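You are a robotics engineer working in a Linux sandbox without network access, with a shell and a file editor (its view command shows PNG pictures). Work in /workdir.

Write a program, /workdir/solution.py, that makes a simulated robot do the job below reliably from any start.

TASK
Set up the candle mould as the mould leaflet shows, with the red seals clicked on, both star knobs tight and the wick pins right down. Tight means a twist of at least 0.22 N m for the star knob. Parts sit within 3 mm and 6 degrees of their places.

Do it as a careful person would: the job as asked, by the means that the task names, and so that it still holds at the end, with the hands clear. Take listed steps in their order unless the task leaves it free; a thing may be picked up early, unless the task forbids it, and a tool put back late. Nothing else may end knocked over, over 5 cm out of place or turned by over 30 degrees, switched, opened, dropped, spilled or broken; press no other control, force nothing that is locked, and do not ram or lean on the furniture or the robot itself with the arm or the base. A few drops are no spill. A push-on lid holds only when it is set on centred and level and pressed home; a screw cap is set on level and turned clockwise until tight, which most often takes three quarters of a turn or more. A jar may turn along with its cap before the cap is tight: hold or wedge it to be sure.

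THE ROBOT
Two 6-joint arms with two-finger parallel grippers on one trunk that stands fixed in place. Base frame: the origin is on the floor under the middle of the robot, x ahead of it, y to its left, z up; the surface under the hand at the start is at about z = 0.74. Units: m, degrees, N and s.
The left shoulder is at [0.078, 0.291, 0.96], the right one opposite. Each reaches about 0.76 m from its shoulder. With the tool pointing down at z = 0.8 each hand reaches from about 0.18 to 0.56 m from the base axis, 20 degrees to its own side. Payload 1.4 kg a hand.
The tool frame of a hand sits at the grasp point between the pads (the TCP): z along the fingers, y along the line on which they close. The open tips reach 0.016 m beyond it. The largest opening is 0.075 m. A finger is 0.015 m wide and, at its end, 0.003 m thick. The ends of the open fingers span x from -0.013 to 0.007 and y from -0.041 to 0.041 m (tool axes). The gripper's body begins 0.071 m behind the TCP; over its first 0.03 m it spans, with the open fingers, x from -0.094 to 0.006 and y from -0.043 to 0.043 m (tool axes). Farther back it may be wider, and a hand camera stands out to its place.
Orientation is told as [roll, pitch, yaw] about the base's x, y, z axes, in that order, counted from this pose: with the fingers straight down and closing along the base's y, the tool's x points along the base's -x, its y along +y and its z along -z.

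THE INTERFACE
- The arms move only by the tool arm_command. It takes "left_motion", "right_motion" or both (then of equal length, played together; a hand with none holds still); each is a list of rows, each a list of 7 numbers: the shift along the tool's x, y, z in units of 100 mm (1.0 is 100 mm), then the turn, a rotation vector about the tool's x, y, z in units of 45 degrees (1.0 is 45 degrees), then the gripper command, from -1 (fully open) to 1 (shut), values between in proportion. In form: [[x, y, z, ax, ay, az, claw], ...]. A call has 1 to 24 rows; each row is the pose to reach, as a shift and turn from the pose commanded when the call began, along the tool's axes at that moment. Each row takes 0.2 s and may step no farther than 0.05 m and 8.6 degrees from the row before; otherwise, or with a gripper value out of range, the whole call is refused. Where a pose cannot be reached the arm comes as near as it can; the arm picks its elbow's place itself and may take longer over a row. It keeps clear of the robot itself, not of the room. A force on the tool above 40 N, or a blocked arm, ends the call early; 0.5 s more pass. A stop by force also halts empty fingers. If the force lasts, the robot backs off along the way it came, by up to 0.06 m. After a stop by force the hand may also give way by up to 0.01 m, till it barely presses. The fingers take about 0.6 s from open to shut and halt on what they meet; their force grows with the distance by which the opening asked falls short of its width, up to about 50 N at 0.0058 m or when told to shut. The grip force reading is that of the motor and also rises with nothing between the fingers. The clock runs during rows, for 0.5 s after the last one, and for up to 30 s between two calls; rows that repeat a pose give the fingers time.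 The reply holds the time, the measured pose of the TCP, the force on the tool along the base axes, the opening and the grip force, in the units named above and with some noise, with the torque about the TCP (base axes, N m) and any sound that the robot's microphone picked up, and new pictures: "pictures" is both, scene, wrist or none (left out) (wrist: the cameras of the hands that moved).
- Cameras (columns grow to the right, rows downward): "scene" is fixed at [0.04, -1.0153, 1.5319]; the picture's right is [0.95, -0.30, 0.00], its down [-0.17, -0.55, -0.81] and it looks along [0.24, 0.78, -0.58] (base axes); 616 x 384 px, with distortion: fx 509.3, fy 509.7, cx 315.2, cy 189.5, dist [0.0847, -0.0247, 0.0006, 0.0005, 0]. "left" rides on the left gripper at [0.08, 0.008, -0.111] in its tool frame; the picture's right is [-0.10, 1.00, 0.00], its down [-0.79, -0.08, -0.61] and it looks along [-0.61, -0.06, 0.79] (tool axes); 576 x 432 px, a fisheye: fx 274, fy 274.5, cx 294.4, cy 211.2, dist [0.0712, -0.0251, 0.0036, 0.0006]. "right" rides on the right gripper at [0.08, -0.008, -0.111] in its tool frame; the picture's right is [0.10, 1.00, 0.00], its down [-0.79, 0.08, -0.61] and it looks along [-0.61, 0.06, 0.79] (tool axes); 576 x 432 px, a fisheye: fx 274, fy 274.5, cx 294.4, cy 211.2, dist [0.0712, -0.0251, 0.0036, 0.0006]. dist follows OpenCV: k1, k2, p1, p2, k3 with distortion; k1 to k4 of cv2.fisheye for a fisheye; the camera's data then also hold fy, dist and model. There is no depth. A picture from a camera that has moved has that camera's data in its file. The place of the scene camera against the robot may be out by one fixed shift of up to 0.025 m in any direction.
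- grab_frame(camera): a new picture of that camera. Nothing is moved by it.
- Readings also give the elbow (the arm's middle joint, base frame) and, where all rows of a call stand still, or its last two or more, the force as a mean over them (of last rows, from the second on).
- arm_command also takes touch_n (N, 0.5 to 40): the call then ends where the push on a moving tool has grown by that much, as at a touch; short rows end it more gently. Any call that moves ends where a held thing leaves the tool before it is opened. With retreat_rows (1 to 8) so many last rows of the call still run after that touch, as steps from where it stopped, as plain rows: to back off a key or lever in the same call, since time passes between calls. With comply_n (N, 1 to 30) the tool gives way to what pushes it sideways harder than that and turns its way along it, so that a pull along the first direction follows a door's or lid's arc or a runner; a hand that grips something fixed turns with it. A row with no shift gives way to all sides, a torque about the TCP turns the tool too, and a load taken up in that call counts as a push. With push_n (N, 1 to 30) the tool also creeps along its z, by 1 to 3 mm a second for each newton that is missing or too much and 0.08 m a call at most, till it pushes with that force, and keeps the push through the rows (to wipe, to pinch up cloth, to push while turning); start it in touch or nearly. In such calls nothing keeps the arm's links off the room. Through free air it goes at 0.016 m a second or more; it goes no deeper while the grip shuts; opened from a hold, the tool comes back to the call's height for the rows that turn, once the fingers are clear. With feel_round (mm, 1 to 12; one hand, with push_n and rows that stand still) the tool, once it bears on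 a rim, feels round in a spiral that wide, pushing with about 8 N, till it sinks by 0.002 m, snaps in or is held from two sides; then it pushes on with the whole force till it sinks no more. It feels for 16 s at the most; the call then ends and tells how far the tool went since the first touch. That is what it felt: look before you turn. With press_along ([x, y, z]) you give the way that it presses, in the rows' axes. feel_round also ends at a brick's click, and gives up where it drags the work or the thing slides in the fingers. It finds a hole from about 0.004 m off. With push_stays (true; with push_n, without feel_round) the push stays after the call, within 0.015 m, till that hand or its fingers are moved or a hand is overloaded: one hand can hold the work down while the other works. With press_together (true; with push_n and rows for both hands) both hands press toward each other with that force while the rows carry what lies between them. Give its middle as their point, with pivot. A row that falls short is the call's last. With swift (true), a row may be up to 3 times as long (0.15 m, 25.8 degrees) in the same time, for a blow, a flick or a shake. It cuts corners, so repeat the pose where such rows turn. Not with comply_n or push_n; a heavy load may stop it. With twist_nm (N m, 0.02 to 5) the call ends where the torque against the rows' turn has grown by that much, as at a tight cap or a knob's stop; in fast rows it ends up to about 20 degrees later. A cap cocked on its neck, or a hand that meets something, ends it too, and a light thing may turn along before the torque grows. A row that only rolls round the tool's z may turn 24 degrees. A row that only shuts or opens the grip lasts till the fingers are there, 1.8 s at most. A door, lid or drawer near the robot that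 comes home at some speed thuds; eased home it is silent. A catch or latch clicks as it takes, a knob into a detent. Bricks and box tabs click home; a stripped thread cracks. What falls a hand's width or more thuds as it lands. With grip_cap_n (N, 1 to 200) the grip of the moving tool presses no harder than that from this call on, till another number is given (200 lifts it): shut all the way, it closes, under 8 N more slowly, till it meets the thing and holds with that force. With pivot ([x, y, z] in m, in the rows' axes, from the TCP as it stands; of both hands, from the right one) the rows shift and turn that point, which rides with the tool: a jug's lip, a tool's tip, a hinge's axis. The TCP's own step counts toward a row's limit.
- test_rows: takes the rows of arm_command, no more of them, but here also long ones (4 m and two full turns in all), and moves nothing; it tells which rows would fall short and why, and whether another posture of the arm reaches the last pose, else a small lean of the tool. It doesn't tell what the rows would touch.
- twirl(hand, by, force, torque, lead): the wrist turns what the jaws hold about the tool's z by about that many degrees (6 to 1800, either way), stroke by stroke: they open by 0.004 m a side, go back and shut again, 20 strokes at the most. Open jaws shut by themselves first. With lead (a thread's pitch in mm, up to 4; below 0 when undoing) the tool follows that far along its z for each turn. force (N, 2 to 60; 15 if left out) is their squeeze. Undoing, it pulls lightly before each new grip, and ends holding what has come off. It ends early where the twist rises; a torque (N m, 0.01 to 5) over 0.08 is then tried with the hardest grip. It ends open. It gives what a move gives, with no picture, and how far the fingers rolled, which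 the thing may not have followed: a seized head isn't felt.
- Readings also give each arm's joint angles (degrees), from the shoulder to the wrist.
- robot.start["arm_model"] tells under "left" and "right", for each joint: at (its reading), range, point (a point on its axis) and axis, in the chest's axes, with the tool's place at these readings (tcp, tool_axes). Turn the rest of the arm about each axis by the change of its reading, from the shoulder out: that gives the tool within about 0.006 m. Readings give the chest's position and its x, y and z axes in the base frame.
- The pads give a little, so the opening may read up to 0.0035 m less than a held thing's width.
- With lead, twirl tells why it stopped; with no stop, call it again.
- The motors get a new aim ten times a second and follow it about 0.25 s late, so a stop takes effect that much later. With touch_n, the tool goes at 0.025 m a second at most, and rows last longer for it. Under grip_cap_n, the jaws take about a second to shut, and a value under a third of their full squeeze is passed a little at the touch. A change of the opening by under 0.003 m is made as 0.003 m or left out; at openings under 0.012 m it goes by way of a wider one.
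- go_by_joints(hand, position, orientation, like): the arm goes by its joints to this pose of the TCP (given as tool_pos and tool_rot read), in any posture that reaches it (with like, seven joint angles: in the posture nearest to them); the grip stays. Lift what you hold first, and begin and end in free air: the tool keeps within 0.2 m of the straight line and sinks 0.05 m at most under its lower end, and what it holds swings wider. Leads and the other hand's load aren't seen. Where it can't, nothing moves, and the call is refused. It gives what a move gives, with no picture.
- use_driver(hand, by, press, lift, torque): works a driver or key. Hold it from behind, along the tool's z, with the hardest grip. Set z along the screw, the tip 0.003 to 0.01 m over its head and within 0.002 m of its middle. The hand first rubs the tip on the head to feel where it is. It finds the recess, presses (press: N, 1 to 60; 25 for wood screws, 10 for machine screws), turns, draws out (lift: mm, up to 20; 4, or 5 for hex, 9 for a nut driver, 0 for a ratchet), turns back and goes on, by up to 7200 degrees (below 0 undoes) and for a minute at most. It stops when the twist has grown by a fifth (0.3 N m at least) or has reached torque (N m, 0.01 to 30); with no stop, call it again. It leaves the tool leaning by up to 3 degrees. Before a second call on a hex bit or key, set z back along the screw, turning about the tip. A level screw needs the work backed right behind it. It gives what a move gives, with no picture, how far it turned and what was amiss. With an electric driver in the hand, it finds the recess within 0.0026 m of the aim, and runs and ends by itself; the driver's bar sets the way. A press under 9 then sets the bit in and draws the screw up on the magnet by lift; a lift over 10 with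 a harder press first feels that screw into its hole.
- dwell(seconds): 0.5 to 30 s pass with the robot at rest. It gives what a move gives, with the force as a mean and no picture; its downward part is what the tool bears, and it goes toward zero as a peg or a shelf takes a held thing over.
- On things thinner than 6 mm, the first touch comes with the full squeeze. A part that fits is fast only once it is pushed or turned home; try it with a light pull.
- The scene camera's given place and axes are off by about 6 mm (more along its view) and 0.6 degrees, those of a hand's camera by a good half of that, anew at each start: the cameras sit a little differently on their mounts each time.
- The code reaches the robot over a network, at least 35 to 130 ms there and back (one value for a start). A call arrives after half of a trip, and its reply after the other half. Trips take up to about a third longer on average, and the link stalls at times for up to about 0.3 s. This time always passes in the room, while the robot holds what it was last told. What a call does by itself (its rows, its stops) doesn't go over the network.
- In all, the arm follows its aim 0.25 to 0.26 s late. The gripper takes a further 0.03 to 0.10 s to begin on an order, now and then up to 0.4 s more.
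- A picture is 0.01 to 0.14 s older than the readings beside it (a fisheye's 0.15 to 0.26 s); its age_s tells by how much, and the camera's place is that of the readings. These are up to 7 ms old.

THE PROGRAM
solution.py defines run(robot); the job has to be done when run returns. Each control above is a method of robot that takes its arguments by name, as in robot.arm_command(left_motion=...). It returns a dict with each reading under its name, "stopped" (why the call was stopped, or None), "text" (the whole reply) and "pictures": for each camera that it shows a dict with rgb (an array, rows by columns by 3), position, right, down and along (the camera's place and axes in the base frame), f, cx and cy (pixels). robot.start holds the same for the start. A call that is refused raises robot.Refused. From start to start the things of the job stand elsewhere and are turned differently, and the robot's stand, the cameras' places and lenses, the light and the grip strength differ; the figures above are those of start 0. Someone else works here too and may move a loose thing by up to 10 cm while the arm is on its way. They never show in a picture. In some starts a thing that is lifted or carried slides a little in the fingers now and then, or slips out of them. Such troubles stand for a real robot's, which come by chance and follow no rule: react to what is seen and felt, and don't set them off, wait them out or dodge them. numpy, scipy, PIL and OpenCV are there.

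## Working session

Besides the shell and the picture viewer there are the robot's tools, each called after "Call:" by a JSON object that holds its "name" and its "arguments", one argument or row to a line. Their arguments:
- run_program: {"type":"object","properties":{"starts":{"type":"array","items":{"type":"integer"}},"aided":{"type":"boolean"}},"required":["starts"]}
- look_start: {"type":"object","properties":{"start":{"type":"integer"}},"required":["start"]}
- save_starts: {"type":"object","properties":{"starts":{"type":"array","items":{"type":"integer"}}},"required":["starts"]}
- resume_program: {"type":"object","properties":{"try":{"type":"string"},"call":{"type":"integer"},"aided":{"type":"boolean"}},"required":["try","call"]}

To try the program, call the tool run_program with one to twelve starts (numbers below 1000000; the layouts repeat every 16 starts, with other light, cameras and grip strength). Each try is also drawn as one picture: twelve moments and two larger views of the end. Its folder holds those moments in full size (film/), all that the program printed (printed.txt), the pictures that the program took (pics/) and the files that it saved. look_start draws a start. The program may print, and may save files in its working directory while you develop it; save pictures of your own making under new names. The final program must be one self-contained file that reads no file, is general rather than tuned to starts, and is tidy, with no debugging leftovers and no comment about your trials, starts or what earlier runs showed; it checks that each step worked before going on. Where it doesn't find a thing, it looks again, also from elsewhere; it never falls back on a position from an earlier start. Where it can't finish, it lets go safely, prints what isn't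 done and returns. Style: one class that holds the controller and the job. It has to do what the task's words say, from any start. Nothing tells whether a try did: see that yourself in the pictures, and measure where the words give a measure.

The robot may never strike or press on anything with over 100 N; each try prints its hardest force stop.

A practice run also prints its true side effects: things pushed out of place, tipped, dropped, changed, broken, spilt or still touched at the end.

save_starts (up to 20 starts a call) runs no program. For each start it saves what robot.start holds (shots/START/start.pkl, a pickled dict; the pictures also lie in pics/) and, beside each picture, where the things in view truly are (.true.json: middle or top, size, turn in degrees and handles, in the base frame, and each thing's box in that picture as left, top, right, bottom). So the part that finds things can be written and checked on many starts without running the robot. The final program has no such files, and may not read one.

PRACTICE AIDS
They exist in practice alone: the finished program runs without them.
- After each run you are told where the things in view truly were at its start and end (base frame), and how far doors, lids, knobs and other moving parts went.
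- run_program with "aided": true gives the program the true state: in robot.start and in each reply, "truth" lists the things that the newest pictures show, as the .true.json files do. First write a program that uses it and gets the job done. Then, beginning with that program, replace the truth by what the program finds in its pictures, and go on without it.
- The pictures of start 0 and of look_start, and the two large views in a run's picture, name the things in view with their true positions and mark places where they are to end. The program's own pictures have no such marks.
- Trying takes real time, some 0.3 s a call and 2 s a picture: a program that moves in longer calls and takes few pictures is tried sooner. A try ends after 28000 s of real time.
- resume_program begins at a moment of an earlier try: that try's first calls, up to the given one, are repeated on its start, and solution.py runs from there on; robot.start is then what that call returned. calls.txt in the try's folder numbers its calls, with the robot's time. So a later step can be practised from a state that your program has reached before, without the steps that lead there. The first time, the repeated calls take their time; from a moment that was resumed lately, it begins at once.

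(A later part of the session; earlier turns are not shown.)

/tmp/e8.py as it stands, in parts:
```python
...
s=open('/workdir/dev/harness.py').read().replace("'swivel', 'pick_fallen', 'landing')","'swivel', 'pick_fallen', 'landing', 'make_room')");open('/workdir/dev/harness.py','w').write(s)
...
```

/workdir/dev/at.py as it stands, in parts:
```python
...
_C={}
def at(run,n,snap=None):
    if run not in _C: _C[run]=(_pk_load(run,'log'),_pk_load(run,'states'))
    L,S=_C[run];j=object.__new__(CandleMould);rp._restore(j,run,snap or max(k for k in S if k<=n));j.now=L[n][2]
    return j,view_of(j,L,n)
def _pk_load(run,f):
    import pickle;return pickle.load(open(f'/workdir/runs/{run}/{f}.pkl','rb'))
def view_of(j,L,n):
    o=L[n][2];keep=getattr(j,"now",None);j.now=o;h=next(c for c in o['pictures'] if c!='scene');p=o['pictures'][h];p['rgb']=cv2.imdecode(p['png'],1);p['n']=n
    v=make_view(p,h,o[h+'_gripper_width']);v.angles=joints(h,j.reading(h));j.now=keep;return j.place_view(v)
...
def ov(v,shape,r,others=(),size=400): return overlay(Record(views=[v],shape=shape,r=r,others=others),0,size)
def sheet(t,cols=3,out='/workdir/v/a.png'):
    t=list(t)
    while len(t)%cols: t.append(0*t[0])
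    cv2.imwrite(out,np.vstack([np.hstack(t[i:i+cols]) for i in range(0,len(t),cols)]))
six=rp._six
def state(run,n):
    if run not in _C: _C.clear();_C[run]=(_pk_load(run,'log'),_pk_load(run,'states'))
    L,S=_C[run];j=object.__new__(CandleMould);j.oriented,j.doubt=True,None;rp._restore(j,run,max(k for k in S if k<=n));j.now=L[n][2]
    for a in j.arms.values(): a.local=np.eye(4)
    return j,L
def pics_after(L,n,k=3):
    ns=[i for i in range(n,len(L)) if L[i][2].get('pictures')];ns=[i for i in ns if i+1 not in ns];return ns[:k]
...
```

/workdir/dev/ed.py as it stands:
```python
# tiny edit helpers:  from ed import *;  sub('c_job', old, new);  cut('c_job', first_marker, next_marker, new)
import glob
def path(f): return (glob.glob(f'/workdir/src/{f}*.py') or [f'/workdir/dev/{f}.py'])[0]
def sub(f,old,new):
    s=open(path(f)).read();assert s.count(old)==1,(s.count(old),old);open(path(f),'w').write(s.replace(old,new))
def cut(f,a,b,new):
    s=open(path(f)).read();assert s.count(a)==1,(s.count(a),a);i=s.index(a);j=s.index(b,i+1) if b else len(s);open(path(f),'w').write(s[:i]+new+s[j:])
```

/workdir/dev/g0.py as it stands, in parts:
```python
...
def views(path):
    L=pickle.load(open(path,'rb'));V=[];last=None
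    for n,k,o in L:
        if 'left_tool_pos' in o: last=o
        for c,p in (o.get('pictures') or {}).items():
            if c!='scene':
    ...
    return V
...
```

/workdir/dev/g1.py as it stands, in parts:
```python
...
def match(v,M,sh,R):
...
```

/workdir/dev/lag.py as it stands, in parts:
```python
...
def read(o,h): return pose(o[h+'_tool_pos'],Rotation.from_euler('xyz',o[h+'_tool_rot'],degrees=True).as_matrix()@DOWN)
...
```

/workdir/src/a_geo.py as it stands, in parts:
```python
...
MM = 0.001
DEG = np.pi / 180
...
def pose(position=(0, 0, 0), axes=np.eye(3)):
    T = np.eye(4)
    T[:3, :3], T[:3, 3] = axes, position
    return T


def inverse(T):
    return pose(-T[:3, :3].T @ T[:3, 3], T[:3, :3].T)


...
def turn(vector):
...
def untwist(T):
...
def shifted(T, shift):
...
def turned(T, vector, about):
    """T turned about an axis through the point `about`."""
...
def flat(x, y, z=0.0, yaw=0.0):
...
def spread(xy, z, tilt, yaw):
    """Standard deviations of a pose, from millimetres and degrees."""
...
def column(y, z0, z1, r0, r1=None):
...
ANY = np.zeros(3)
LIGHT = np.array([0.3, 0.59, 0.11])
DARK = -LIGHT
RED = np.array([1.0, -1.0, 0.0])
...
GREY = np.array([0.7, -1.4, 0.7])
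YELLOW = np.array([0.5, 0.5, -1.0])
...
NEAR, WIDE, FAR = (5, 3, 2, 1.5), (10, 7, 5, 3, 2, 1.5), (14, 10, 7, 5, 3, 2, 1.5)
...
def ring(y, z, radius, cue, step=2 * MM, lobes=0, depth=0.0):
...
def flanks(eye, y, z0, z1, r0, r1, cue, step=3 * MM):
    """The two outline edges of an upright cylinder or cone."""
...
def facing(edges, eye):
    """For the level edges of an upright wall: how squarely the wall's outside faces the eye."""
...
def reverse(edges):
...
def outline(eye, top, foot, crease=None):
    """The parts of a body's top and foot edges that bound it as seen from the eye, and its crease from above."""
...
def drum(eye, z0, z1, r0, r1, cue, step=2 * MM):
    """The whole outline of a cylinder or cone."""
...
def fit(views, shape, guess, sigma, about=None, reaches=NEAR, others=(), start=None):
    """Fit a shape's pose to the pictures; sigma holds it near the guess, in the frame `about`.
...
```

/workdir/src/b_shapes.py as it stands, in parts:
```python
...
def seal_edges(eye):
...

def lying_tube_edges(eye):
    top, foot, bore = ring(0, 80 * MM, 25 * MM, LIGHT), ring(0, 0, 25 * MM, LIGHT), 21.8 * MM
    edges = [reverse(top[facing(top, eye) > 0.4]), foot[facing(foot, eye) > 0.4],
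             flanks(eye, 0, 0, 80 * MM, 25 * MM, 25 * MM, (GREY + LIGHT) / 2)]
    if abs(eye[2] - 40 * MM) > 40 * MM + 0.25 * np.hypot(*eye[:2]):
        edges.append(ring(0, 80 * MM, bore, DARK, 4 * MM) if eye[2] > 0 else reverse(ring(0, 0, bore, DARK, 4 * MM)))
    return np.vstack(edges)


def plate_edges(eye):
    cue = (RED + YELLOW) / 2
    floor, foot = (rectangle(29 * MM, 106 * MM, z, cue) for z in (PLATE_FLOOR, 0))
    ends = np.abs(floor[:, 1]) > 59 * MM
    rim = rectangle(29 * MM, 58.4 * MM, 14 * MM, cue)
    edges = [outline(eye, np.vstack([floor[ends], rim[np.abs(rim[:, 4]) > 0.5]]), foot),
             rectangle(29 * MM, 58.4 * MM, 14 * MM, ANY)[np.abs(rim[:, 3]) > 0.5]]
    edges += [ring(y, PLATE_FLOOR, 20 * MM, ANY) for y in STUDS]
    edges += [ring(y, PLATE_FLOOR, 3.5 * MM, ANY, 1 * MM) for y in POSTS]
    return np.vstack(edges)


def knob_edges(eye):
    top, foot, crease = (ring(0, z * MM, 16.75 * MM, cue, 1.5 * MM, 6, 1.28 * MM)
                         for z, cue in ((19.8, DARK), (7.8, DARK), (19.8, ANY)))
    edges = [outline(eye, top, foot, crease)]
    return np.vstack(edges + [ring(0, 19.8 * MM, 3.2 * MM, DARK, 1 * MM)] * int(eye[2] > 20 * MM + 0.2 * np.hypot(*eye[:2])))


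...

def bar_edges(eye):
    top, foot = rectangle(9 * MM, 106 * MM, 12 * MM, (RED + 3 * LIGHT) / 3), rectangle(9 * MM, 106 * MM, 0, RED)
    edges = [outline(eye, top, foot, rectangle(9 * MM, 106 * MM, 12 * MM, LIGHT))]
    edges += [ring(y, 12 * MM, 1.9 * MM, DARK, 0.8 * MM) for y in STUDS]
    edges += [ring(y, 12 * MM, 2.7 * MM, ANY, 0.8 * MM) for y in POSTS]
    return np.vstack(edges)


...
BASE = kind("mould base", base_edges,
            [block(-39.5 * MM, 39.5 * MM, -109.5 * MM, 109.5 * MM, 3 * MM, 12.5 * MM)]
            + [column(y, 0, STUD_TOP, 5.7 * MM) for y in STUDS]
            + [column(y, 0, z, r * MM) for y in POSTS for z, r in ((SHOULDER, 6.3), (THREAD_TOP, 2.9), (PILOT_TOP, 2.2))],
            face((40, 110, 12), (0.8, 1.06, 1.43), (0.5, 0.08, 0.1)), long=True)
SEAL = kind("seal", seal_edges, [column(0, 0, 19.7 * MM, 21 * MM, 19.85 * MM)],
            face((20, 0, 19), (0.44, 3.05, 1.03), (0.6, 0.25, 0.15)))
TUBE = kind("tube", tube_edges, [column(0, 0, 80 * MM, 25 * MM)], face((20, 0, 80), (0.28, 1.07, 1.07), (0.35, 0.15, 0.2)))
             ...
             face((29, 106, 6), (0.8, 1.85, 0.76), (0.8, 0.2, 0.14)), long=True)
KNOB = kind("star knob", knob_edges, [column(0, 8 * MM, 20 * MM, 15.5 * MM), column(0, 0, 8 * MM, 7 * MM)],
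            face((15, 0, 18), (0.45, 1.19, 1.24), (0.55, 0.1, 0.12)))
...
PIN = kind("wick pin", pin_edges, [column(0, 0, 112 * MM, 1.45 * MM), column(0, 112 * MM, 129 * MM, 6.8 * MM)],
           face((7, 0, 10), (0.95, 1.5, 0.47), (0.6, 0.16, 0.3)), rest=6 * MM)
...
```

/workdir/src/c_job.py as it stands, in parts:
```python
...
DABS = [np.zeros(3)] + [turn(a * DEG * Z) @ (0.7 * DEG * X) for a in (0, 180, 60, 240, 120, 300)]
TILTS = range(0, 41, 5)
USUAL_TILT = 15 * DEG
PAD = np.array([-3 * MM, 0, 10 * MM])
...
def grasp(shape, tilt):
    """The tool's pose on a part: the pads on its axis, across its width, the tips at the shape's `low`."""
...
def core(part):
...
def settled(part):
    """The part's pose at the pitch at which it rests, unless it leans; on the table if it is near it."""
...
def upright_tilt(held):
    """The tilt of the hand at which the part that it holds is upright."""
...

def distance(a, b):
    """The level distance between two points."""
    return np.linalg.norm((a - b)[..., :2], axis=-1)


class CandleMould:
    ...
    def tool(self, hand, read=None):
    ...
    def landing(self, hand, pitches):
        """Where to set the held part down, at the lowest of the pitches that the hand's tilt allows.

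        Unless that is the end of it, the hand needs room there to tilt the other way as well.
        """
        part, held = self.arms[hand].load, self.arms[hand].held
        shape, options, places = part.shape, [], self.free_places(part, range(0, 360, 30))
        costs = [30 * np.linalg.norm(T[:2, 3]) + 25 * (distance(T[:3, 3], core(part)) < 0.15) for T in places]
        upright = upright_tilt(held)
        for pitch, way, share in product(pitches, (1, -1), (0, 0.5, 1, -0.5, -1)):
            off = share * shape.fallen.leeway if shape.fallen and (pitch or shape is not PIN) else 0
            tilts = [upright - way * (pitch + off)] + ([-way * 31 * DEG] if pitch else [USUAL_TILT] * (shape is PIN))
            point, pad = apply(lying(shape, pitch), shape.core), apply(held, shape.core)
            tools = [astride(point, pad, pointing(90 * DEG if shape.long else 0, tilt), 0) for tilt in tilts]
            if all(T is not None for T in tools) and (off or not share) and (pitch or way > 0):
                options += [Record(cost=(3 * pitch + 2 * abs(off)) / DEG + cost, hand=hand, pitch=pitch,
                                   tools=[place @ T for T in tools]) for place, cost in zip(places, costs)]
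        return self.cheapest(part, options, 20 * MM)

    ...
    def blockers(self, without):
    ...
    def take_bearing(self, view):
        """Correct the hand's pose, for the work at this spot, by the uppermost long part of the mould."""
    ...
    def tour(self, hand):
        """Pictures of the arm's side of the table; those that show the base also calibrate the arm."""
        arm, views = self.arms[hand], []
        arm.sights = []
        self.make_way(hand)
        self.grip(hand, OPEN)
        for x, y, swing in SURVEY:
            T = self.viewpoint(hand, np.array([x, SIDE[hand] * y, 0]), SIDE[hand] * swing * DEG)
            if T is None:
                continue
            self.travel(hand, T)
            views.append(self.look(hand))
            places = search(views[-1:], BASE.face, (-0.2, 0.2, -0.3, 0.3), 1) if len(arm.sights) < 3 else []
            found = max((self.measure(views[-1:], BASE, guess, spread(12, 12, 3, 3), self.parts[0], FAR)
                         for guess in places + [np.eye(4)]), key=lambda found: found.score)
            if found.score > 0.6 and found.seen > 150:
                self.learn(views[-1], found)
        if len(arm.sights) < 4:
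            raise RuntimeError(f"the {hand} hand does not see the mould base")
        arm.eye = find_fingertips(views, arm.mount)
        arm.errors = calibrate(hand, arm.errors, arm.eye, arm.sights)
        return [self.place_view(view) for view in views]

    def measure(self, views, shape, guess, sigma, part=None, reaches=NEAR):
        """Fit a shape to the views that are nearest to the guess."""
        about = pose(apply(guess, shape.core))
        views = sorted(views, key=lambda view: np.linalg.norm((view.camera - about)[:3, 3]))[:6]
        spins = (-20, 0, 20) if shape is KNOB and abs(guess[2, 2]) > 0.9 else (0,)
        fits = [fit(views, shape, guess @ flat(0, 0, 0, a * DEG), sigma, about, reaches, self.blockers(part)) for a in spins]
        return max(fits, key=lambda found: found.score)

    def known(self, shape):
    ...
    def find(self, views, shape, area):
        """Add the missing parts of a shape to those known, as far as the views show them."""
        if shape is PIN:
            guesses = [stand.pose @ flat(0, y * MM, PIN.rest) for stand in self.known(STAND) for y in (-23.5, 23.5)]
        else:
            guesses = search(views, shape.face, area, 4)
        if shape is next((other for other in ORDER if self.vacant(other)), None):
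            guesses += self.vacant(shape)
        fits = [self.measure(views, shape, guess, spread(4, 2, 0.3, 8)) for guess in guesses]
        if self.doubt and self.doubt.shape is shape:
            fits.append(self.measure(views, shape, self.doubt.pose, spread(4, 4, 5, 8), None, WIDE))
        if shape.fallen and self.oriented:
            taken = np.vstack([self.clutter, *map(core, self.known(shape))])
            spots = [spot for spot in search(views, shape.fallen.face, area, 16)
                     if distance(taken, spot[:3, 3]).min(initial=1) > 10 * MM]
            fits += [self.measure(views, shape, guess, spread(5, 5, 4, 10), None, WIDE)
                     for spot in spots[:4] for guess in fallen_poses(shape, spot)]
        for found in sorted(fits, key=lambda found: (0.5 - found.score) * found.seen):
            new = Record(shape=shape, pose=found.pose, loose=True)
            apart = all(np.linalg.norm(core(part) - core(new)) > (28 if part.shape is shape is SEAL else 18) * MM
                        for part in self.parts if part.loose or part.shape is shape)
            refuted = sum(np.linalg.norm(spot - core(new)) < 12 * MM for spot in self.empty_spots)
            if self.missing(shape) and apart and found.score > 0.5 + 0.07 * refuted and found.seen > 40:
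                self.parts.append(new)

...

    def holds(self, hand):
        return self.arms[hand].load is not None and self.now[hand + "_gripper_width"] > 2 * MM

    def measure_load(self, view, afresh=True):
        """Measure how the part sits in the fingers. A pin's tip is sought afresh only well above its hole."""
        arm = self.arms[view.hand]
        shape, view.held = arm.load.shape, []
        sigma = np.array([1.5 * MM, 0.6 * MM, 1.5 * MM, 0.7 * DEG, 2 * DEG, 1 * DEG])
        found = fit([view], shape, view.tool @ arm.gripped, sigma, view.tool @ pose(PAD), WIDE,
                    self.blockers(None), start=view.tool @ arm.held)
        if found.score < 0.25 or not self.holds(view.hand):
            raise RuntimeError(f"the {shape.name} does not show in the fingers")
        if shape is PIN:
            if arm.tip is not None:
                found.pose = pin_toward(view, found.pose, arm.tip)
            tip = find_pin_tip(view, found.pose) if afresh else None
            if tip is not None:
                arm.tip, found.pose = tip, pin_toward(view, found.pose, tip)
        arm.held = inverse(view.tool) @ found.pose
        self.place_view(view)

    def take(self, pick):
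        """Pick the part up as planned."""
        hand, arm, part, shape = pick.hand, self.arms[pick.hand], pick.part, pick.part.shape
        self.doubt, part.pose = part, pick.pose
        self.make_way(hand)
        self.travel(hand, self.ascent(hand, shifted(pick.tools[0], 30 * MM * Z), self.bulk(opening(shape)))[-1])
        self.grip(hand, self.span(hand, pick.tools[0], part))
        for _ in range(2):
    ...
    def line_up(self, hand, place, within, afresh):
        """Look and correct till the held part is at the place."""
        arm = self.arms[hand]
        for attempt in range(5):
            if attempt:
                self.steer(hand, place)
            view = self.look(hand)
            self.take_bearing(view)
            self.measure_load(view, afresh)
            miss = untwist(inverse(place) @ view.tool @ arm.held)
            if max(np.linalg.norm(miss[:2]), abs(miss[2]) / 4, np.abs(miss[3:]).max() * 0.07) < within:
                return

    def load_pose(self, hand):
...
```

View /workdir/v/a.png

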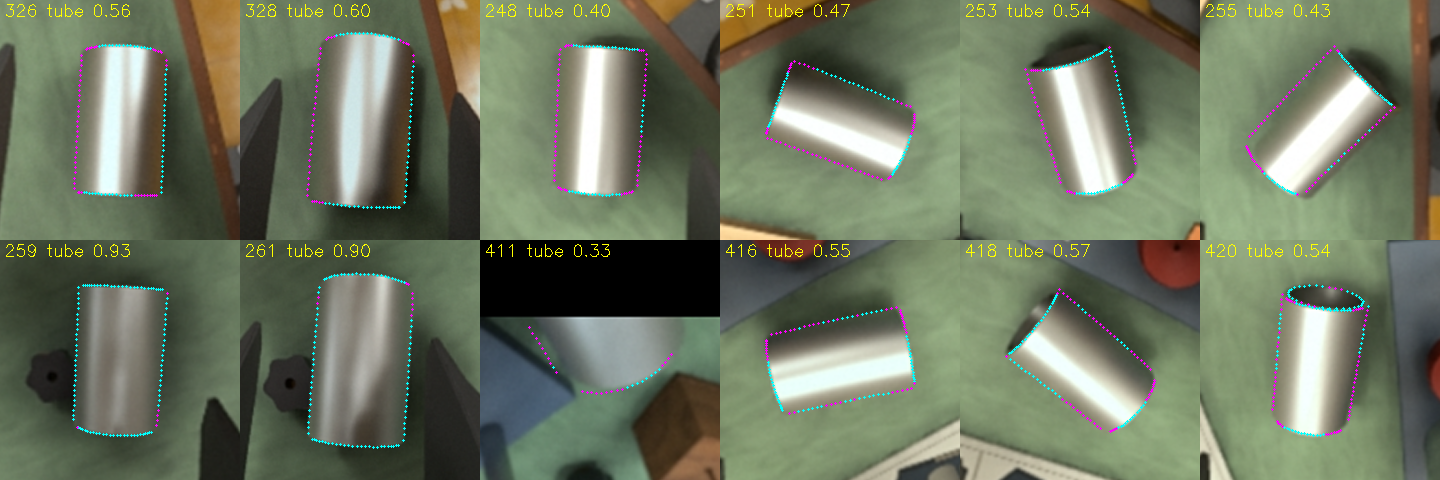

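```bash
cd /workdir; cat > dev/t2.py <<'E'
import sys,re;sys.path.insert(0,'/workdir/dev')
from at import *
C=[];rng=np.random.default_rng(0)
for run in ('027_start45','027_start46','027_start47','027_start48'):
    txt=open(f'/workdir/runs/{run}/log.txt').read().split('\n')
    i=next(k for k,l in enumerate(txt) if l.startswith('>> turn_over tube'));n0=int(txt[i+1].split()[1])
    j,L=state(run,n0);p=next(p for p in j.known(TUBE) if p.loose)
    ns=pics_after(L,n0+1,2)
    if run[-2:] in('46','48'): ns=ns[:1]+pics_after(L,ns[0]+1,3)
    C+=[(j,p,view_of(j,L,n)) for n in ns]
offs=[flat(*(rng.uniform(.05,.12)*turn(rng.uniform(0,7)*Z)@X)) for _ in range(6)]
for name,cue,end in (('old',(GREY+LIGHT)/2,LIGHT),('2G',2*GREY,LIGHT),('2R',2*RED,LIGHT),('3R',3*RED,LIGHT),('2R.3L',2*RED+.3*LIGHT,LIGHT),('2R.3L e',2*RED+.3*LIGHT,LIGHT+2*RED),('R+G+.3L e',RED+GREY+.3*LIGHT,LIGHT+2*RED)):
    def E(eye):
        e=lying_tube_edges(eye);e[np.abs(e[:,5])>.9,6:]=cue;e[(np.abs(e[:,5])<.9)&(e[:,6]>0),6:]=end;return e
    TUBE.fallen.edges=E
    print(name,np.array([j.measure([v],TUBE,settled(p),spread(3,1,3,4),p,WIDE).score for j,p,v in C]).round(2),'false',np.sort([r.score for j,p,v in C for o in offs if (r:=j.measure([v],TUBE,o@settled(p),spread(3,1,3,4),p,WIDE)).seen>50])[-4:].round(2))
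j,v=at('027_start47',461);p=min([p for p in j.known(KNOB) if p.loose],key=lambda p:distance(core(p),v.tool[:3,3]))
for r in (7,7.5,8,8.5):
  for h in (0,1):
    KNOB.fallen.edges=lambda eye:np.vstack([knob_edges(eye),drum(eye,0,8*MM,r*MM,r*MM,(RED+YELLOW)/2,1.5*MM)]+[reverse(ring(0,0,3*MM,DARK,1*MM))]*h)
    f=j.measure([v],KNOB,settled(p),spread(3,1,3,4),p,WIDE);print(r,h,round(f.score,2),round(f.blur,1),six(f.pose))
E
python3 dev/t2.py
```

```text
old [0.56 0.6  0.4  0.47 0.54 0.43 0.93 0.9  0.33 0.55 0.57 0.54] false [0.27 0.31 0.32 0.41]
2G [0.66 0.63 0.58 0.69 0.62 0.6  0.94 0.94 0.81 0.74 0.8  0.73] false [0.25 0.26 0.31 0.33]
2R [0.67 0.67 0.77 0.72 0.68 0.68 0.93 0.86 0.66 0.66 0.71 0.7 ] false [0.26 0.27 0.29 0.32]
3R [0.71 0.72 0.82 0.75 0.7  0.74 0.96 0.96 0.78 0.72 0.78 0.74] false [0.28 0.28 0.29 0.33]
2R.3L [0.69 0.66 0.69 0.73 0.7  0.63 0.95 0.94 0.26 0.72 0.76 0.7 ] false [0.24 0.25 0.3  0.32]
2R.3L e [0.78 0.71 0.8  0.84 0.73 0.67 0.96 0.95 0.78 0.75 0.81 0.73] false [0.27 0.29 0.34 0.36]
R+G+.3L e [0.76 0.68 0.69 0.82 0.72 0.6  0.96 0.95 0.95 0.78 0.84 0.74] false [0.27 0.29 0.31 0.34]
7 0 0.38 -1.0 [-22.2 -338.0 20.2][111.4 141.4 -0.3]
7 1 0.4 -0.8 [-22.3 -337.9 20.4][111.4 141.1 0.2]
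7.5 0 0.51 -0.7 [-22.6 -337.5 20.2][110.2 139.8 -0.9]
7.5 1 0.58 -0.6 [-22.6 -337.5 20.5][110.8 139.9 -0.8]
8 0 0.48 0.0 [-22.6 -337.5 20.1][-111.4 -140.5 -0.9]
8 1 0.56 0.0 [-22.7 -337.5 20.0][-111.7 -140.8 -0.9]
8.5 0 0.47 0.7 [-22.6 -337.5 19.9][-109.8 -138.3 -2.1]
8.5 1 0.56 0.5 [-22.6 -337.4 19.5][-110.5 -139.3 -1.5]
```

```bash
cd /workdir; cat > dev/t2.py <<'E'
import sys,re;sys.path.insert(0,'/workdir/dev')
from at import *
C=[];rng=np.random.default_rng(0)
for run in ('027_start45','027_start47'):
    txt=open(f'/workdir/runs/{run}/log.txt').read().split('\n')
    i=next(k for k,l in enumerate(txt) if l.startswith('>> turn_over star'));n0=int(txt[i+1].split()[1])
    j,L=state(run,n0);p=next(p for p in j.known(KNOB) if p.loose)
    ns=pics_after(L,n0+1,2)
    if run[-2:] in('47',): ns=ns[:1]+pics_after(L,ns[0]+1,3)+[505]
    C+=[(j,p,view_of(j,L,n)) for n in ns]
offs=[flat(*(rng.uniform(.04,.12)*turn(rng.uniform(0,7)*Z)@X)) for _ in range(8)]
for name,cue in (('old',DARK),('2G',2*GREY),('3G',3*GREY),('2G.3D',2*GREY+.3*DARK),('2G.6D',2*GREY+.6*DARK),('3G.3D',3*GREY+.3*DARK)):
    def E(eye):
        top,foot=(ring(0, z * MM, 16.75 * MM, cue, 1.5 * MM, 6, 1.28 * MM) for z in (19.8,7.8))
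        return np.vstack([outline(eye,top,foot),drum(eye,0,8*MM,8*MM,8*MM,(RED+YELLOW)/2,1.5*MM)]+[reverse(ring(0,0,3*MM,DARK,1*MM))]*int(eye[2]<0)+[ring(0, 19.8 * MM, 3.2 * MM, DARK, 1 * MM)] * int(eye[2] > 20 * MM + 0.2 * np.hypot(*eye[:2])))
    KNOB.fallen.edges=E
    R=[j.measure([v],KNOB,settled(p),spread(3,1,3,4),p,WIDE) for j,p,v in C]
    print(name,np.round([r.score for r in R],2),np.round([r.blur for r in R],1),'false',np.sort([r.score for j,p,v in C for o in offs if (r:=j.measure([v],KNOB,o@settled(p),spread(3,1,3,4),p,WIDE)).seen>50])[-4:].round(2))
    if name=='2G.3D': sheet([ov(v,KNOB,r,j.blockers(p),300) for (j,p,v),r in zip(C,R)],4)
E
python3 dev/t2.py
```

```text
old [0.91 0.93 0.76 0.56 0.88 0.49 0.55] [0.2 0.2 0.2 0.  0.2 0.  0.1] false [0.08 0.08 0.09 0.16]
2G [0.37 0.5  0.88 0.98 0.97 0.62 0.99] [0.3 0.3 0.3 0.  0.4 0.2 0.1] false [0.06 0.06 0.09 0.1 ]
3G [0.47 0.56 0.93 0.99 0.98 0.62 0.99] [0.6 0.3 0.3 0.  0.4 0.2 0.1] false [0.13 0.15 0.16 0.17]
2G.3D [0.72 0.77 0.98 0.94 0.97 0.63 1.  ] [0.3 0.3 0.3 0.  0.4 0.2 0.1] false [0.06 0.07 0.11 0.11]
2G.6D [0.89 0.91 1.   0.92 0.93 0.77 0.97] [0.3 0.3 0.2 0.  0.3 0.2 0. ] false [0.07 0.08 0.14 0.17]
3G.3D [0.63 0.78 0.97 0.96 0.98 0.65 1.  ] [ 0.4  0.3  0.3 -0.   0.4  0.2  0.1] false [0.12 0.12 0.16 0.23]
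```

View /workdir/v/a.png

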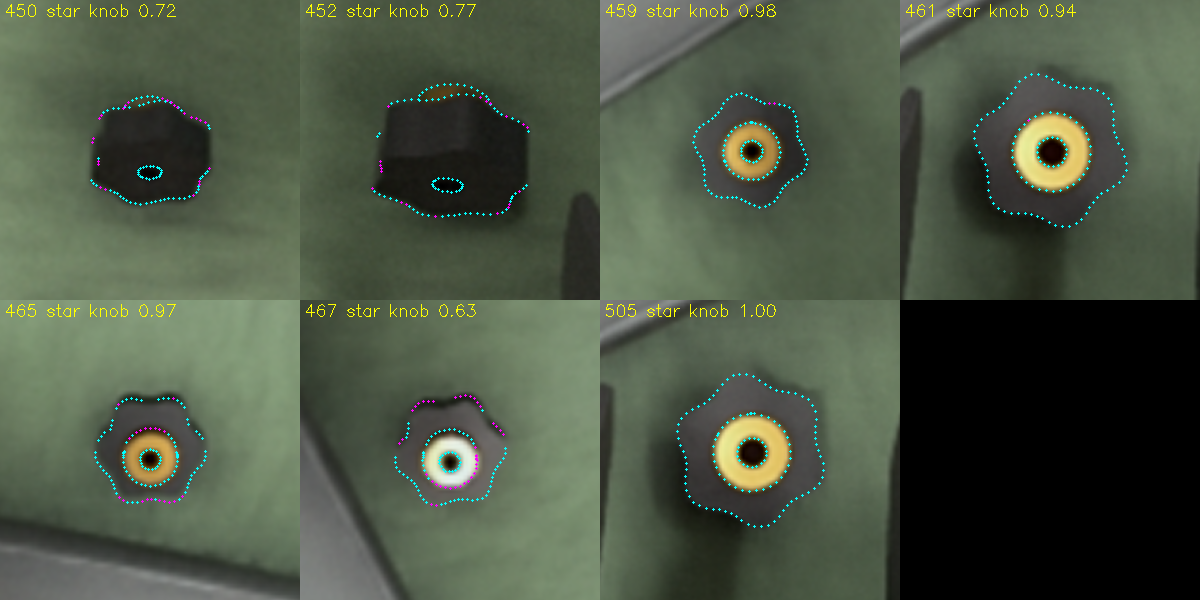

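```bash
cd /workdir; cat > /tmp/e9.py <<'E'
import sys;sys.path.insert(0,'/workdir/dev')
from ed import *
cut('b_','def lying_tube_edges','def plate_edges','''def lying_tube_edges(eye):
    top, foot = (ring(0, z, 25 * MM, 2 * RED + LIGHT) for z in (80 * MM, 0))
    edges = [reverse(top[facing(top, eye) > 0.4]), foot[facing(foot, eye) > 0.4],
             flanks(eye, 0, 0, 80 * MM, 25 * MM, 25 * MM, 2 * RED + 0.3 * LIGHT)]
    if abs(eye[2] - 40 * MM) > 40 * MM + 0.25 * np.hypot(*eye[:2]):
        bore = ring(0, 80 * MM * (eye[2] > 0), 21.8 * MM, DARK, 4 * MM)
        edges.append(bore if eye[2] > 0 else reverse(bore))
    return np.vstack(edges)


''')
cut('b_','def knob_edges','def bar_edges','''def knob_edges(eye, body=DARK):
    top, foot, crease = (ring(0, z * MM, 16.75 * MM, cue, 1.5 * MM, 6, 1.28 * MM)
                         for z, cue in ((19.8, body), (7.8, body), (19.8, ANY)))
    edges = [outline(eye, top, foot, crease)]
    if eye[2] > 20 * MM + 0.2 * np.hypot(*eye[:2]):
        edges.append(ring(0, 19.8 * MM, 3.2 * MM, DARK, 1 * MM))
    return np.vstack(edges)


def fallen_knob_edges(eye):
    edges = [knob_edges(eye, 2 * GREY + 0.6 * DARK), drum(eye, 0, 8 * MM, 8 * MM, 8 * MM, (RED + YELLOW) / 2, 1.5 * MM)]
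    if eye[2] < 0:
        edges.append(reverse(ring(0, 0, 3 * MM, DARK, 1 * MM)))
    return np.vstack(edges)


''')
sub('b_','column(0, 0, 8 * MM, 7 * MM)]','column(0, 0, 8 * MM, 7.8 * MM)]')
cut('c_','    def holds(self, hand):','        if shape is PIN:\n            if arm.tip','''    def holds(self, hand):
        squeezed = self.now[hand + "_gripper_width"] > 2 * MM and self.now[hand + "_finger_force"] > 5
        return squeezed and self.arms[hand].load is not None

    def fit_load(self, view):
        """Fit the held part where it was gripped; if that fits badly, also where it may have slid to."""
        arm, others = self.arms[view.hand], self.blockers(None)
        shape, pads, gripped = arm.load.shape, view.tool @ pose(PAD), view.tool @ arm.gripped
        sigma = np.array([1.5 * MM, 0.6 * MM, 1.5 * MM, 0.7 * DEG, 2 * DEG, 1 * DEG])
        found = best_fit(fit([view], shape, gripped, sigma, pads, reaches, others, view.tool @ arm.held)
                         for reaches in (WIDE, NEAR))
        if found.score > 0.6:
            return found
        guesses = [shifted(turned(gripped, swing * pads[:3, 1], pads[:3, 3]), -drop * Z) for drop, swing in SLIDES]
        slid = best_fit(fit([view], shape, guess, 2 * sigma, pads, WIDE, others) for guess in guesses)
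        if slid.score < max(0.55, found.score + 0.2):
            return found
        arm.gripped, arm.tip = inverse(view.tool) @ slid.pose, None
        return slid

    def measure_load(self, view, afresh=True):
        """Measure how the part sits in the fingers. A pin's tip is sought afresh only well above its hole."""
        arm = self.arms[view.hand]
        shape, view.held = arm.load.shape, []
        found = self.fit_load(view)
        if found.score < 0.25 or not self.holds(view.hand):
            raise RuntimeError(f"the {shape.name} does not show in the fingers")
''')
sub('c_','''            miss = untwist(inverse(place) @ view.tool @ arm.held)
''','''            miss = untwist(inverse(place) @ view.tool @ arm.held)
            if np.linalg.norm(miss[3:5]) > 12 * DEG:
                raise RuntimeError(f"the {arm.load.shape.name} has turned in the fingers")
''')
sub('c_','TILTS = range','SLIDES = list(product(np.arange(0, 19, 6) * MM, np.arange(-20, 21, 10) * DEG))\nTILTS = range')
sub('c_','''def distance(a, b):''','''def best_fit(fits):
    return max(fits, key=lambda found: found.score * (found.seen > 20))


def distance(a, b):''')
sub('c_','''            found = max((self.measure(views[-1:], BASE, guess, spread(12, 12, 3, 3), self.parts[0], FAR)
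                         for guess in places + [np.eye(4)]), key=lambda found: found.score)''','''            found = best_fit(self.measure(views[-1:], BASE, guess, spread(12, 12, 3, 3), self.parts[0], FAR)
                             for guess in places + [np.eye(4)])''')
sub('c_','''        fits = [fit(views, shape, guess @ flat(0, 0, 0, a * DEG), sigma, about, reaches, self.blockers(part)) for a in spins]
        return max(fits, key=lambda found: found.score)''','''        return best_fit(fit(views, shape, guess @ flat(0, 0, 0, spin * DEG), sigma, about, reaches, self.blockers(part))
                        for spin in spins)''')
sub('c_','''+ ([-way * 31 * DEG] if pitch else [USUAL_TILT] * (shape is PIN))''','''+ [-way * 31 * DEG if pitch else USUAL_TILT]''')
sub('c_','''tilts = [upright - way * (pitch + off)] + [-way''','''tilts = [upright - way * (pitch + off), -way''')
sub('c_','''Unless that is the end of it, the hand needs room there to tilt the other way as well.''','''The hand also needs room there for the next grasp.''')
E
python3 /tmp/e9.py; cat > dev/t3.py <<'E'
import sys,re,glob,time;sys.path.insert(0,'/workdir/dev')
from at import *
import at as A
t=[]
for f in sorted(glob.glob('/workdir/runs/02[2-7]*/log.txt')):
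    run=f.split('/')[3];T=open(f).read().split('\n');k=0;A._C.clear();lastn=-99
    for i,l in enumerate(T):
        m=re.match(r'#(\d+) .*arm_c1P .*load\[',l)
        if not m: continue
        n=int(m[1]);fit_=None;tr=[]
        for x in T[i+1:i+9]:
            if x.startswith(('#','>>')): break
            q=re.match(r'\s+fit (.*) v\[\d+\] s([\d.]+)/',x)
            if q: fit_=q
            if 'true' in x: tr.append(x.strip())
        if not fit_ or fit_[1]=='mould base' or float(fit_[2])>.5 or n-lastn<12: continue
        lastn=n
        try:
            nxt=[s for s in A._pk_load(run,'states') if s>=n]
            j,v=at(run,n,min(nxt) if not T[i-1].startswith('   SNAP') and at(run,n)[0].arms[l.split()[2]=='l' and 'left' or 'right'].load is None else None)
        except Exception as e: print(run,n,'skip',e);continue
        a=j.arms[v.hand]
        if a.load is None: continue
        if not a.local.any(): a.local=np.eye(4)
        j.take_bearing(v) if 'fit' in T[i+1+len(tr)] and fit_[0] not in T[i+1+len(tr)] else 0
        v.held=[];g=a.gripped;t0=time.time();r=j.fit_load(v)
        print(run,n,fit_[1],fit_[2],'%.2f'%r.score,'SLID' if a.gripped is not g else '',six(inverse(g)@inverse(v.tool)@r.pose),'%.1fs'%(time.time()-t0))
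        if len(t)<18 and (a.gripped is not g or len(t)<4): t.append(ov(v,a.load.shape,r,j.blockers(None),250))
sheet(t,6)
E
python3 dev/t3.py
```

```text
022_start16 52 seal 0.41 0.44  [1.3 -0.3 -0.2][-0.0 0.1 0.0] 0.5s
023_start17 55 seal 0.33 0.62 SLID [7.7 0.8 -1.3][-0.1 -23.1 0.0] 0.5s
023_start18 51 seal 0.29 0.38  [0.7 -0.1 0.2][-0.0 -0.3 -0.0] 0.5s
023_start18 79 seal 0.33 0.40  [0.2 0.3 -0.1][0.0 0.0 -0.0] 0.5s
023_start19 88 seal 0.39 0.44  [0.8 -0.4 -0.6][-0.0 0.8 0.0] 0.5s
023_start20 57 seal 0.27 0.33  [1.4 0.4 1.0][-0.0 -0.5 -0.0] 0.5s
023_start20 122 tube 0.50 0.51  [1.8 -0.3 -0.4][0.1 -1.0 -0.0] 0.7s
023_start20 143 tube 0.48 0.48  [2.4 0.8 2.8][-0.3 -2.2 -0.0] 0.7s
023_start22 54 seal 0.37 0.32  [0.8 -0.1 -0.2][0.0 0.3 0.0] 0.5s
023_start31 54 seal 0.50 0.56  [0.8 -0.5 0.0][-0.0 -0.6 0.0] 0.5s
023_start31 101 seal 0.48 0.69 SLID [6.7 -0.6 -2.0][-0.7 -22.3 -0.3] 0.5s
023_start31 113 seal 0.42 0.65 SLID [7.1 -0.1 -5.6][0.5 -7.4 0.0] 0.5s
023_start31 300 seal 0.46 0.60  [1.5 -0.0 -0.3][0.1 2.1 -0.0] 0.0s
024_start21 56 seal 0.36 0.42  [1.6 -0.3 1.0][-0.0 -0.2 -0.0] 0.5s
024_start21 93 seal 0.42 0.48  [0.4 -0.0 -0.7][-0.1 1.1 0.0] 0.5s
024_start23 127 seal 0.48 0.60  [1.0 -0.1 0.0][0.1 -0.2 -0.0] 0.5s
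024_start23 149 seal 0.43 0.55  [0.8 -0.3 0.4][-0.5 -0.6 0.2] 0.5s
024_start23 171 seal 0.40 0.61 SLID [13.1 -0.2 -5.7][-0.5 -14.7 -0.0] 0.5s
024_start24 51 seal 0.43 0.42  [0.9 -0.1 -0.4][-0.0 -0.0 0.0] 0.5s
024_start24 78 seal 0.48 0.52  [0.5 0.0 -0.5][-0.0 -0.4 -0.0] 0.5s
024_start26 56 seal 0.41 0.45  [1.1 -0.4 -0.7][-0.0 0.2 -0.0] 0.5s
024_start26 81 seal 0.40 0.39  [0.8 -0.7 -0.1][-0.0 0.2 0.0] 0.5s
024_start27 92 seal 0.42 0.73 SLID [12.1 0.5 -6.6][0.6 -21.5 -0.0] 0.5s
024_start28 52 seal 0.38 0.42  [1.0 0.4 0.1][0.0 -0.0 -0.0] 0.5s
024_start28 109 seal 0.45 0.51  [1.1 0.2 -0.3][-0.0 0.1 0.0] 0.5s
024_start29 56 seal 0.35 0.59 SLID [4.5 0.5 -3.4][0.3 -18.1 0.0] 0.5s
024_start29 79 seal 0.44 0.56  [0.9 -0.1 0.6][-0.0 0.5 0.0] 0.5s
024_start29 115 seal 0.29 0.34  [0.6 0.3 0.3][0.0 -0.2 0.0] 0.5s
024_start30 55 seal 0.48 0.51  [1.0 0.1 -0.7][-0.0 0.6 -0.0] 0.5s
024_start33 54 seal 0.49 0.78 SLID [9.5 -1.2 -7.0][-0.8 -22.9 -0.1] 0.5s
024_start33 86 seal 0.46 0.48  [1.0 0.6 -0.2][0.1 0.9 -0.0] 0.5s
024_start34 51 seal 0.47 0.45  [1.3 -0.2 0.2][0.0 -0.4 0.0] 0.5s
024_start36 57 seal 0.44 0.46  [1.1 -0.2 -0.4][-0.1 0.2 -0.0] 0.5s
024_start36 91 seal 0.42 0.44  [-0.1 -0.1 -1.8][-0.0 0.7 0.0] 0.5s
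024_start36 122 tube 0.42 0.42  [0.1 0.4 -0.4][0.3 -0.1 -0.0] 0.7s
025_start23 271 star knob 0.06 0.85 SLID [-0.5 0.1 -12.4][0.0 -0.5 0.3] 0.5s
025_start25 52 seal 0.40 0.38  [0.1 0.1 -1.1][0.0 0.4 0.0] 0.5s
025_start34 96 seal 0.41 0.42  [0.5 0.0 -0.3][-0.0 -0.2 0.0] 0.5s
026_start37 56 seal 0.35 0.35  [-0.2 -0.1 0.3][-0.0 -0.6 0.0] 0.5s
026_start37 86 seal 0.42 0.47  [1.5 -0.1 -0.1][-0.0 -0.7 0.0] 0.5s
026_start37 170 seal 0.39 0.72 SLID [12.2 2.5 -8.3][1.5 -23.3 0.1] 0.5s
026_start40 51 seal 0.43 0.46  [0.6 -0.0 -0.2][0.1 -0.3 -0.0] 0.5s
026_start40 75 seal 0.45 0.46  [-0.3 -0.0 -1.5][-0.0 0.3 0.0] 0.5s
026_start44 53 seal 0.41 0.45  [0.3 -0.1 -0.7][-0.0 0.0 0.0] 0.5s
027_start45 55 seal 0.47 0.45  [0.7 0.1 -0.1][-0.0 -0.2 0.0] 0.5s
027_start46 161 seal 0.46 0.77 SLID [10.6 0.6 -6.9][-0.2 -15.5 -0.1] 0.5s
027_start47 53 seal 0.49 0.49  [0.5 -0.5 -0.4][-0.0 -0.3 -0.0] 0.5s
027_start47 93 seal 0.45 0.45  [0.7 0.0 -0.2][-0.0 -0.8 0.0] 0.5s
027_start47 214 tube 0.29 0.81 SLID [-0.2 -1.8 -16.6][-1.3 -0.2 0.4] 0.7s
027_start48 52 seal 0.39 0.41  [0.6 0.0 -0.6][0.0 -0.1 0.0] 0.5s
027_start48 76 seal 0.46 0.51  [0.8 0.3 -1.8][0.0 1.1 -0.0] 0.5s
027_start48 176 seal 0.37 0.82  [-2.3 -0.8 1.4][-0.2 9.6 0.1] 0.0s
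027_start48 197 seal 0.28 0.28  [-0.7 -0.5 -0.8][-0.5 1.1 0.2] 0.5s
027_start48 211 seal 0.33 0.76 SLID [-5.1 -0.8 3.1][-0.5 20.5 0.3] 0.5s
027_start48 226 seal 0.35 0.74 SLID [-4.2 -0.5 2.5][-0.0 21.0 0.0] 0.5s
027_start48 240 seal 0.37 0.79 SLID [-5.4 -0.7 4.6][-0.4 16.4 0.2] 0.5s
027_start48 254 seal 0.35 0.78 SLID [-5.2 -0.9 4.4][-0.5 16.6 0.3] 0.5s
027_start48 269 seal 0.35 0.72 SLID [-4.4 -0.7 2.5][-0.2 20.9 0.1] 0.5s
027_start48 283 seal 0.38 0.81 SLID [-4.3 -0.8 2.6][-0.2 20.5 0.1] 0.5s
027_start48 310 seal 0.48 0.48  [1.7 -0.1 1.1][-0.0 0.8 0.0] 0.5s
```

View /workdir/v/a.png

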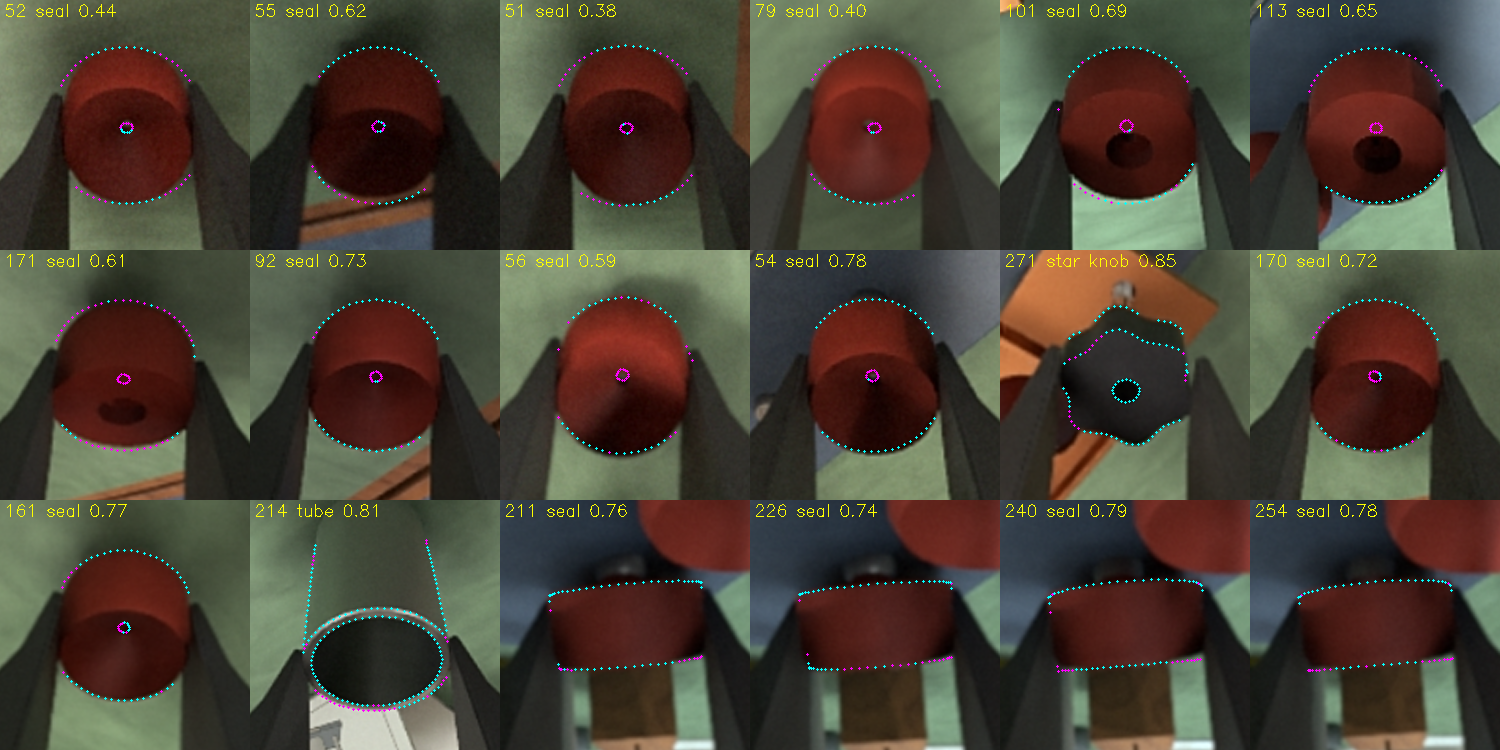

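```bash
cd /workdir; cat > dev/t4.py <<'E'
import sys,re,glob,time,pickle;sys.path.insert(0,'/workdir/dev')
from at import *
import at as A
C=[]
for f in sorted(glob.glob('/workdir/runs/02[2-7]*/log.txt')):
    run=f.split('/')[3];T=open(f).read().split('\n');A._C.clear();seen=set()
    for i,l in enumerate(T):
        if not l.startswith('>> line_up'): continue
        n0=int(T[i+1].split()[1]);j,L=state(run,n0);h=l.split()[2];a=j.arms[h]
        if a.load.shape is not SEAL: continue
        key=np.round(a.gripped,5).tobytes()
        if key in seen: continue
        seen.add(key);n=pics_after(L,n0+1,1)[0];v=view_of(j,L,n);j.take_bearing(v);v.held=[]
        tr=[q for q in L[n][2].get('truth') or [] if 'seal' in q['name'] and q['foot_top_z'][0]>.758]
        if tr and tr[0]['tilt']>5: continue
        C.append(dict(run=run,n=n,v=vars(v),gripped=a.gripped,w=L[n][2][h+'_gripper_width'],F=L[n][2][h+'_finger_force'],others=[([vars(b) for b in s],p,m) for s,p,m in j.blockers(None)]))
pickle.dump(C,open('/tmp/seals.pkl','wb'));print(len(C))
E
python3 dev/t4.py; cat > dev/t5.py <<'E'
import sys,pickle;sys.path.insert(0,'/workdir/dev')
from at import *
C=pickle.load(open('/tmp/seals.pkl','rb'));sigma = np.array([1.5 * MM, 0.6 * MM, 1.5 * MM, 0.7 * DEG, 2 * DEG, 1 * DEG])
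for c in C: c['v']=Record(**c['v']);c['others']=[([Record(**b) for b in s],p,m) for s,p,m in c['others']];c['tilt']=round(upright_tilt(c['gripped'])/DEG)
def shape_of(sx,sy,crease=0):
    S=np.array([sx,sy,1])
    def E(eye):
        e=seal_edges(eye/S)
        if crease and eye[2]>22*MM:
            r=ring(0,19.7*MM,19.6*MM,ANY);e=np.vstack([e,r[facing(r,eye/S)>.2]])
        return e*np.r_[S,S,1,1,1]
    return Record(**{**vars(SEAL),'edges':E,'fallen':None})
def go(c,s): v=c['v'];return best_fit(fit([v],s,v.tool@c['gripped'],sigma,v.tool@pose(PAD),r,c['others']) for r in (WIDE,NEAR))
if __name__=='__main__':
  for c in C[::2]:
    R={(sx,sy):go(c,shape_of(sx,sy)) for sx in (.98,1,1.02,1.04) for sy in (.88,.91,.94,.97,1)};k=max(R,key=lambda k:R[k].score)
    print(c['run'],c['n'],'t',c['tilt'],'w%.1f %.0fN'%(c['w']*1e3,c['F']),'%.2f'%R[1,1].score,k,'%.2f b%.1f'%(R[k].score,R[k].blur),np.round([R[1,s].score for s in (.88,.91,.94,.97)],2))
E
python3 dev/t5.py
```

```text
57
022_start16 55 t 0 w41.8 50N 0.91 (1.02, 1) 0.91 b-0.0 [0.42 0.55 0.7  0.88]
022_start31 58 t 0 w41.6 51N 0.87 (1.04, 1) 0.88 b0.0 [0.42 0.49 0.64 0.8 ]
023_start17 105 t 10 w41.8 56N 0.90 (1.02, 1) 0.93 b0.2 [0.42 0.49 0.75 0.83]
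023_start18 82 t 0 w40.3 60N 0.83 (1, 0.97) 0.87 b-0.3 [0.44 0.46 0.74 0.87]
023_start19 90 t 5 w41.3 53N 0.94 (1.02, 1) 0.94 b0.0 [0.46 0.49 0.68 0.94]
023_start20 94 t 0 w42.0 57N 0.82 (0.98, 1) 0.82 b-0.5 [0.35 0.43 0.53 0.68]
023_start22 92 t 15 w40.8 55N 0.83 (1, 0.97) 0.87 b-0.2 [0.46 0.55 0.72 0.87]
024_start21 59 t 5 w40.6 56N 0.90 (1.04, 1) 0.92 b-0.0 [0.46 0.46 0.76 0.87]
024_start23 97 t 15 w35.8 49N 0.57 (1.02, 0.88) 0.96 b0.2 [0.96 0.94 0.73 0.58]
024_start24 82 t 0 w41.3 52N 0.84 (0.98, 1) 0.85 b-0.3 [0.41 0.49 0.65 0.83]
024_start25 102 t 15 w41.4 53N 0.72 (1.02, 0.97) 0.76 b-0.1 [0.45 0.48 0.58 0.74]
024_start26 85 t 0 w41.8 54N 0.93 (1, 1) 0.93 b-0.2 [0.42 0.48 0.57 0.87]
024_start27 94 t 15 w42.2 52N 0.82 (0.98, 1) 0.82 b-0.3 [0.4  0.47 0.66 0.76]
024_start28 113 t 0 w40.9 57N 0.81 (1.02, 1) 0.84 b-0.3 [0.42 0.48 0.58 0.76]
024_start29 82 t 35 w40.8 55N 1.00 (1.02, 1) 1.00 b0.4 [0.63 0.74 0.84 0.94]
024_start30 83 t 35 w40.8 52N 1.00 (0.98, 1) 1.00 b0.2 [0.59 0.81 0.87 0.96]
024_start33 89 t 15 w34.9 51N 0.58 (1.02, 0.88) 0.86 b-0.1 [0.85 0.76 0.67 0.6 ]
024_start34 85 t 0 w42.0 60N 0.91 (1.02, 1) 0.93 b-0.2 [0.43 0.51 0.71 0.84]
024_start36 95 t 0 w40.9 57N 0.82 (1.02, 1) 0.82 b0.0 [0.39 0.52 0.6  0.77]
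025_start23 103 t 10 w41.6 52N 0.88 (1, 1) 0.88 b-0.1 [0.28 0.35 0.38 0.71]
025_start25 54 t 0 w41.9 53N 0.83 (1.02, 1) 0.86 b0.0 [0.39 0.46 0.62 0.79]
025_start25 122 t 15 w42.1 52N 0.69 (0.98, 1) 0.70 b0.1 [0.25 0.33 0.34 0.49]
025_start34 98 t 0 w41.6 60N 0.83 (1.04, 1) 0.85 b-0.2 [0.43 0.45 0.65 0.83]
026_start37 173 t 15 w40.5 56N 0.83 (0.98, 1) 0.84 b0.1 [0.47 0.64 0.67 0.81]
027_start45 92 t 35 w41.0 56N 1.00 (0.98, 1) 1.00 b-0.0 [0.54 0.68 0.83 0.94]
027_start46 90 t 35 w41.0 53N 1.00 (0.98, 1) 1.00 b-0.1 [0.56 0.63 0.8  0.94]
027_start47 93 t 0 w36.7 51N 0.45 (1.04, 0.88) 0.88 b0.0 [0.84 0.78 0.64 0.54]
027_start48 80 t 0 w34.1 47N 0.33 (0.98, 0.88) 0.59 b0.2 [0.57 0.57 0.48 0.4 ]
027_start48 312 t 15 w40.6 50N 0.85 (1.02, 1) 0.85 b0.2 [0.46 0.59 0.74 0.82]
```

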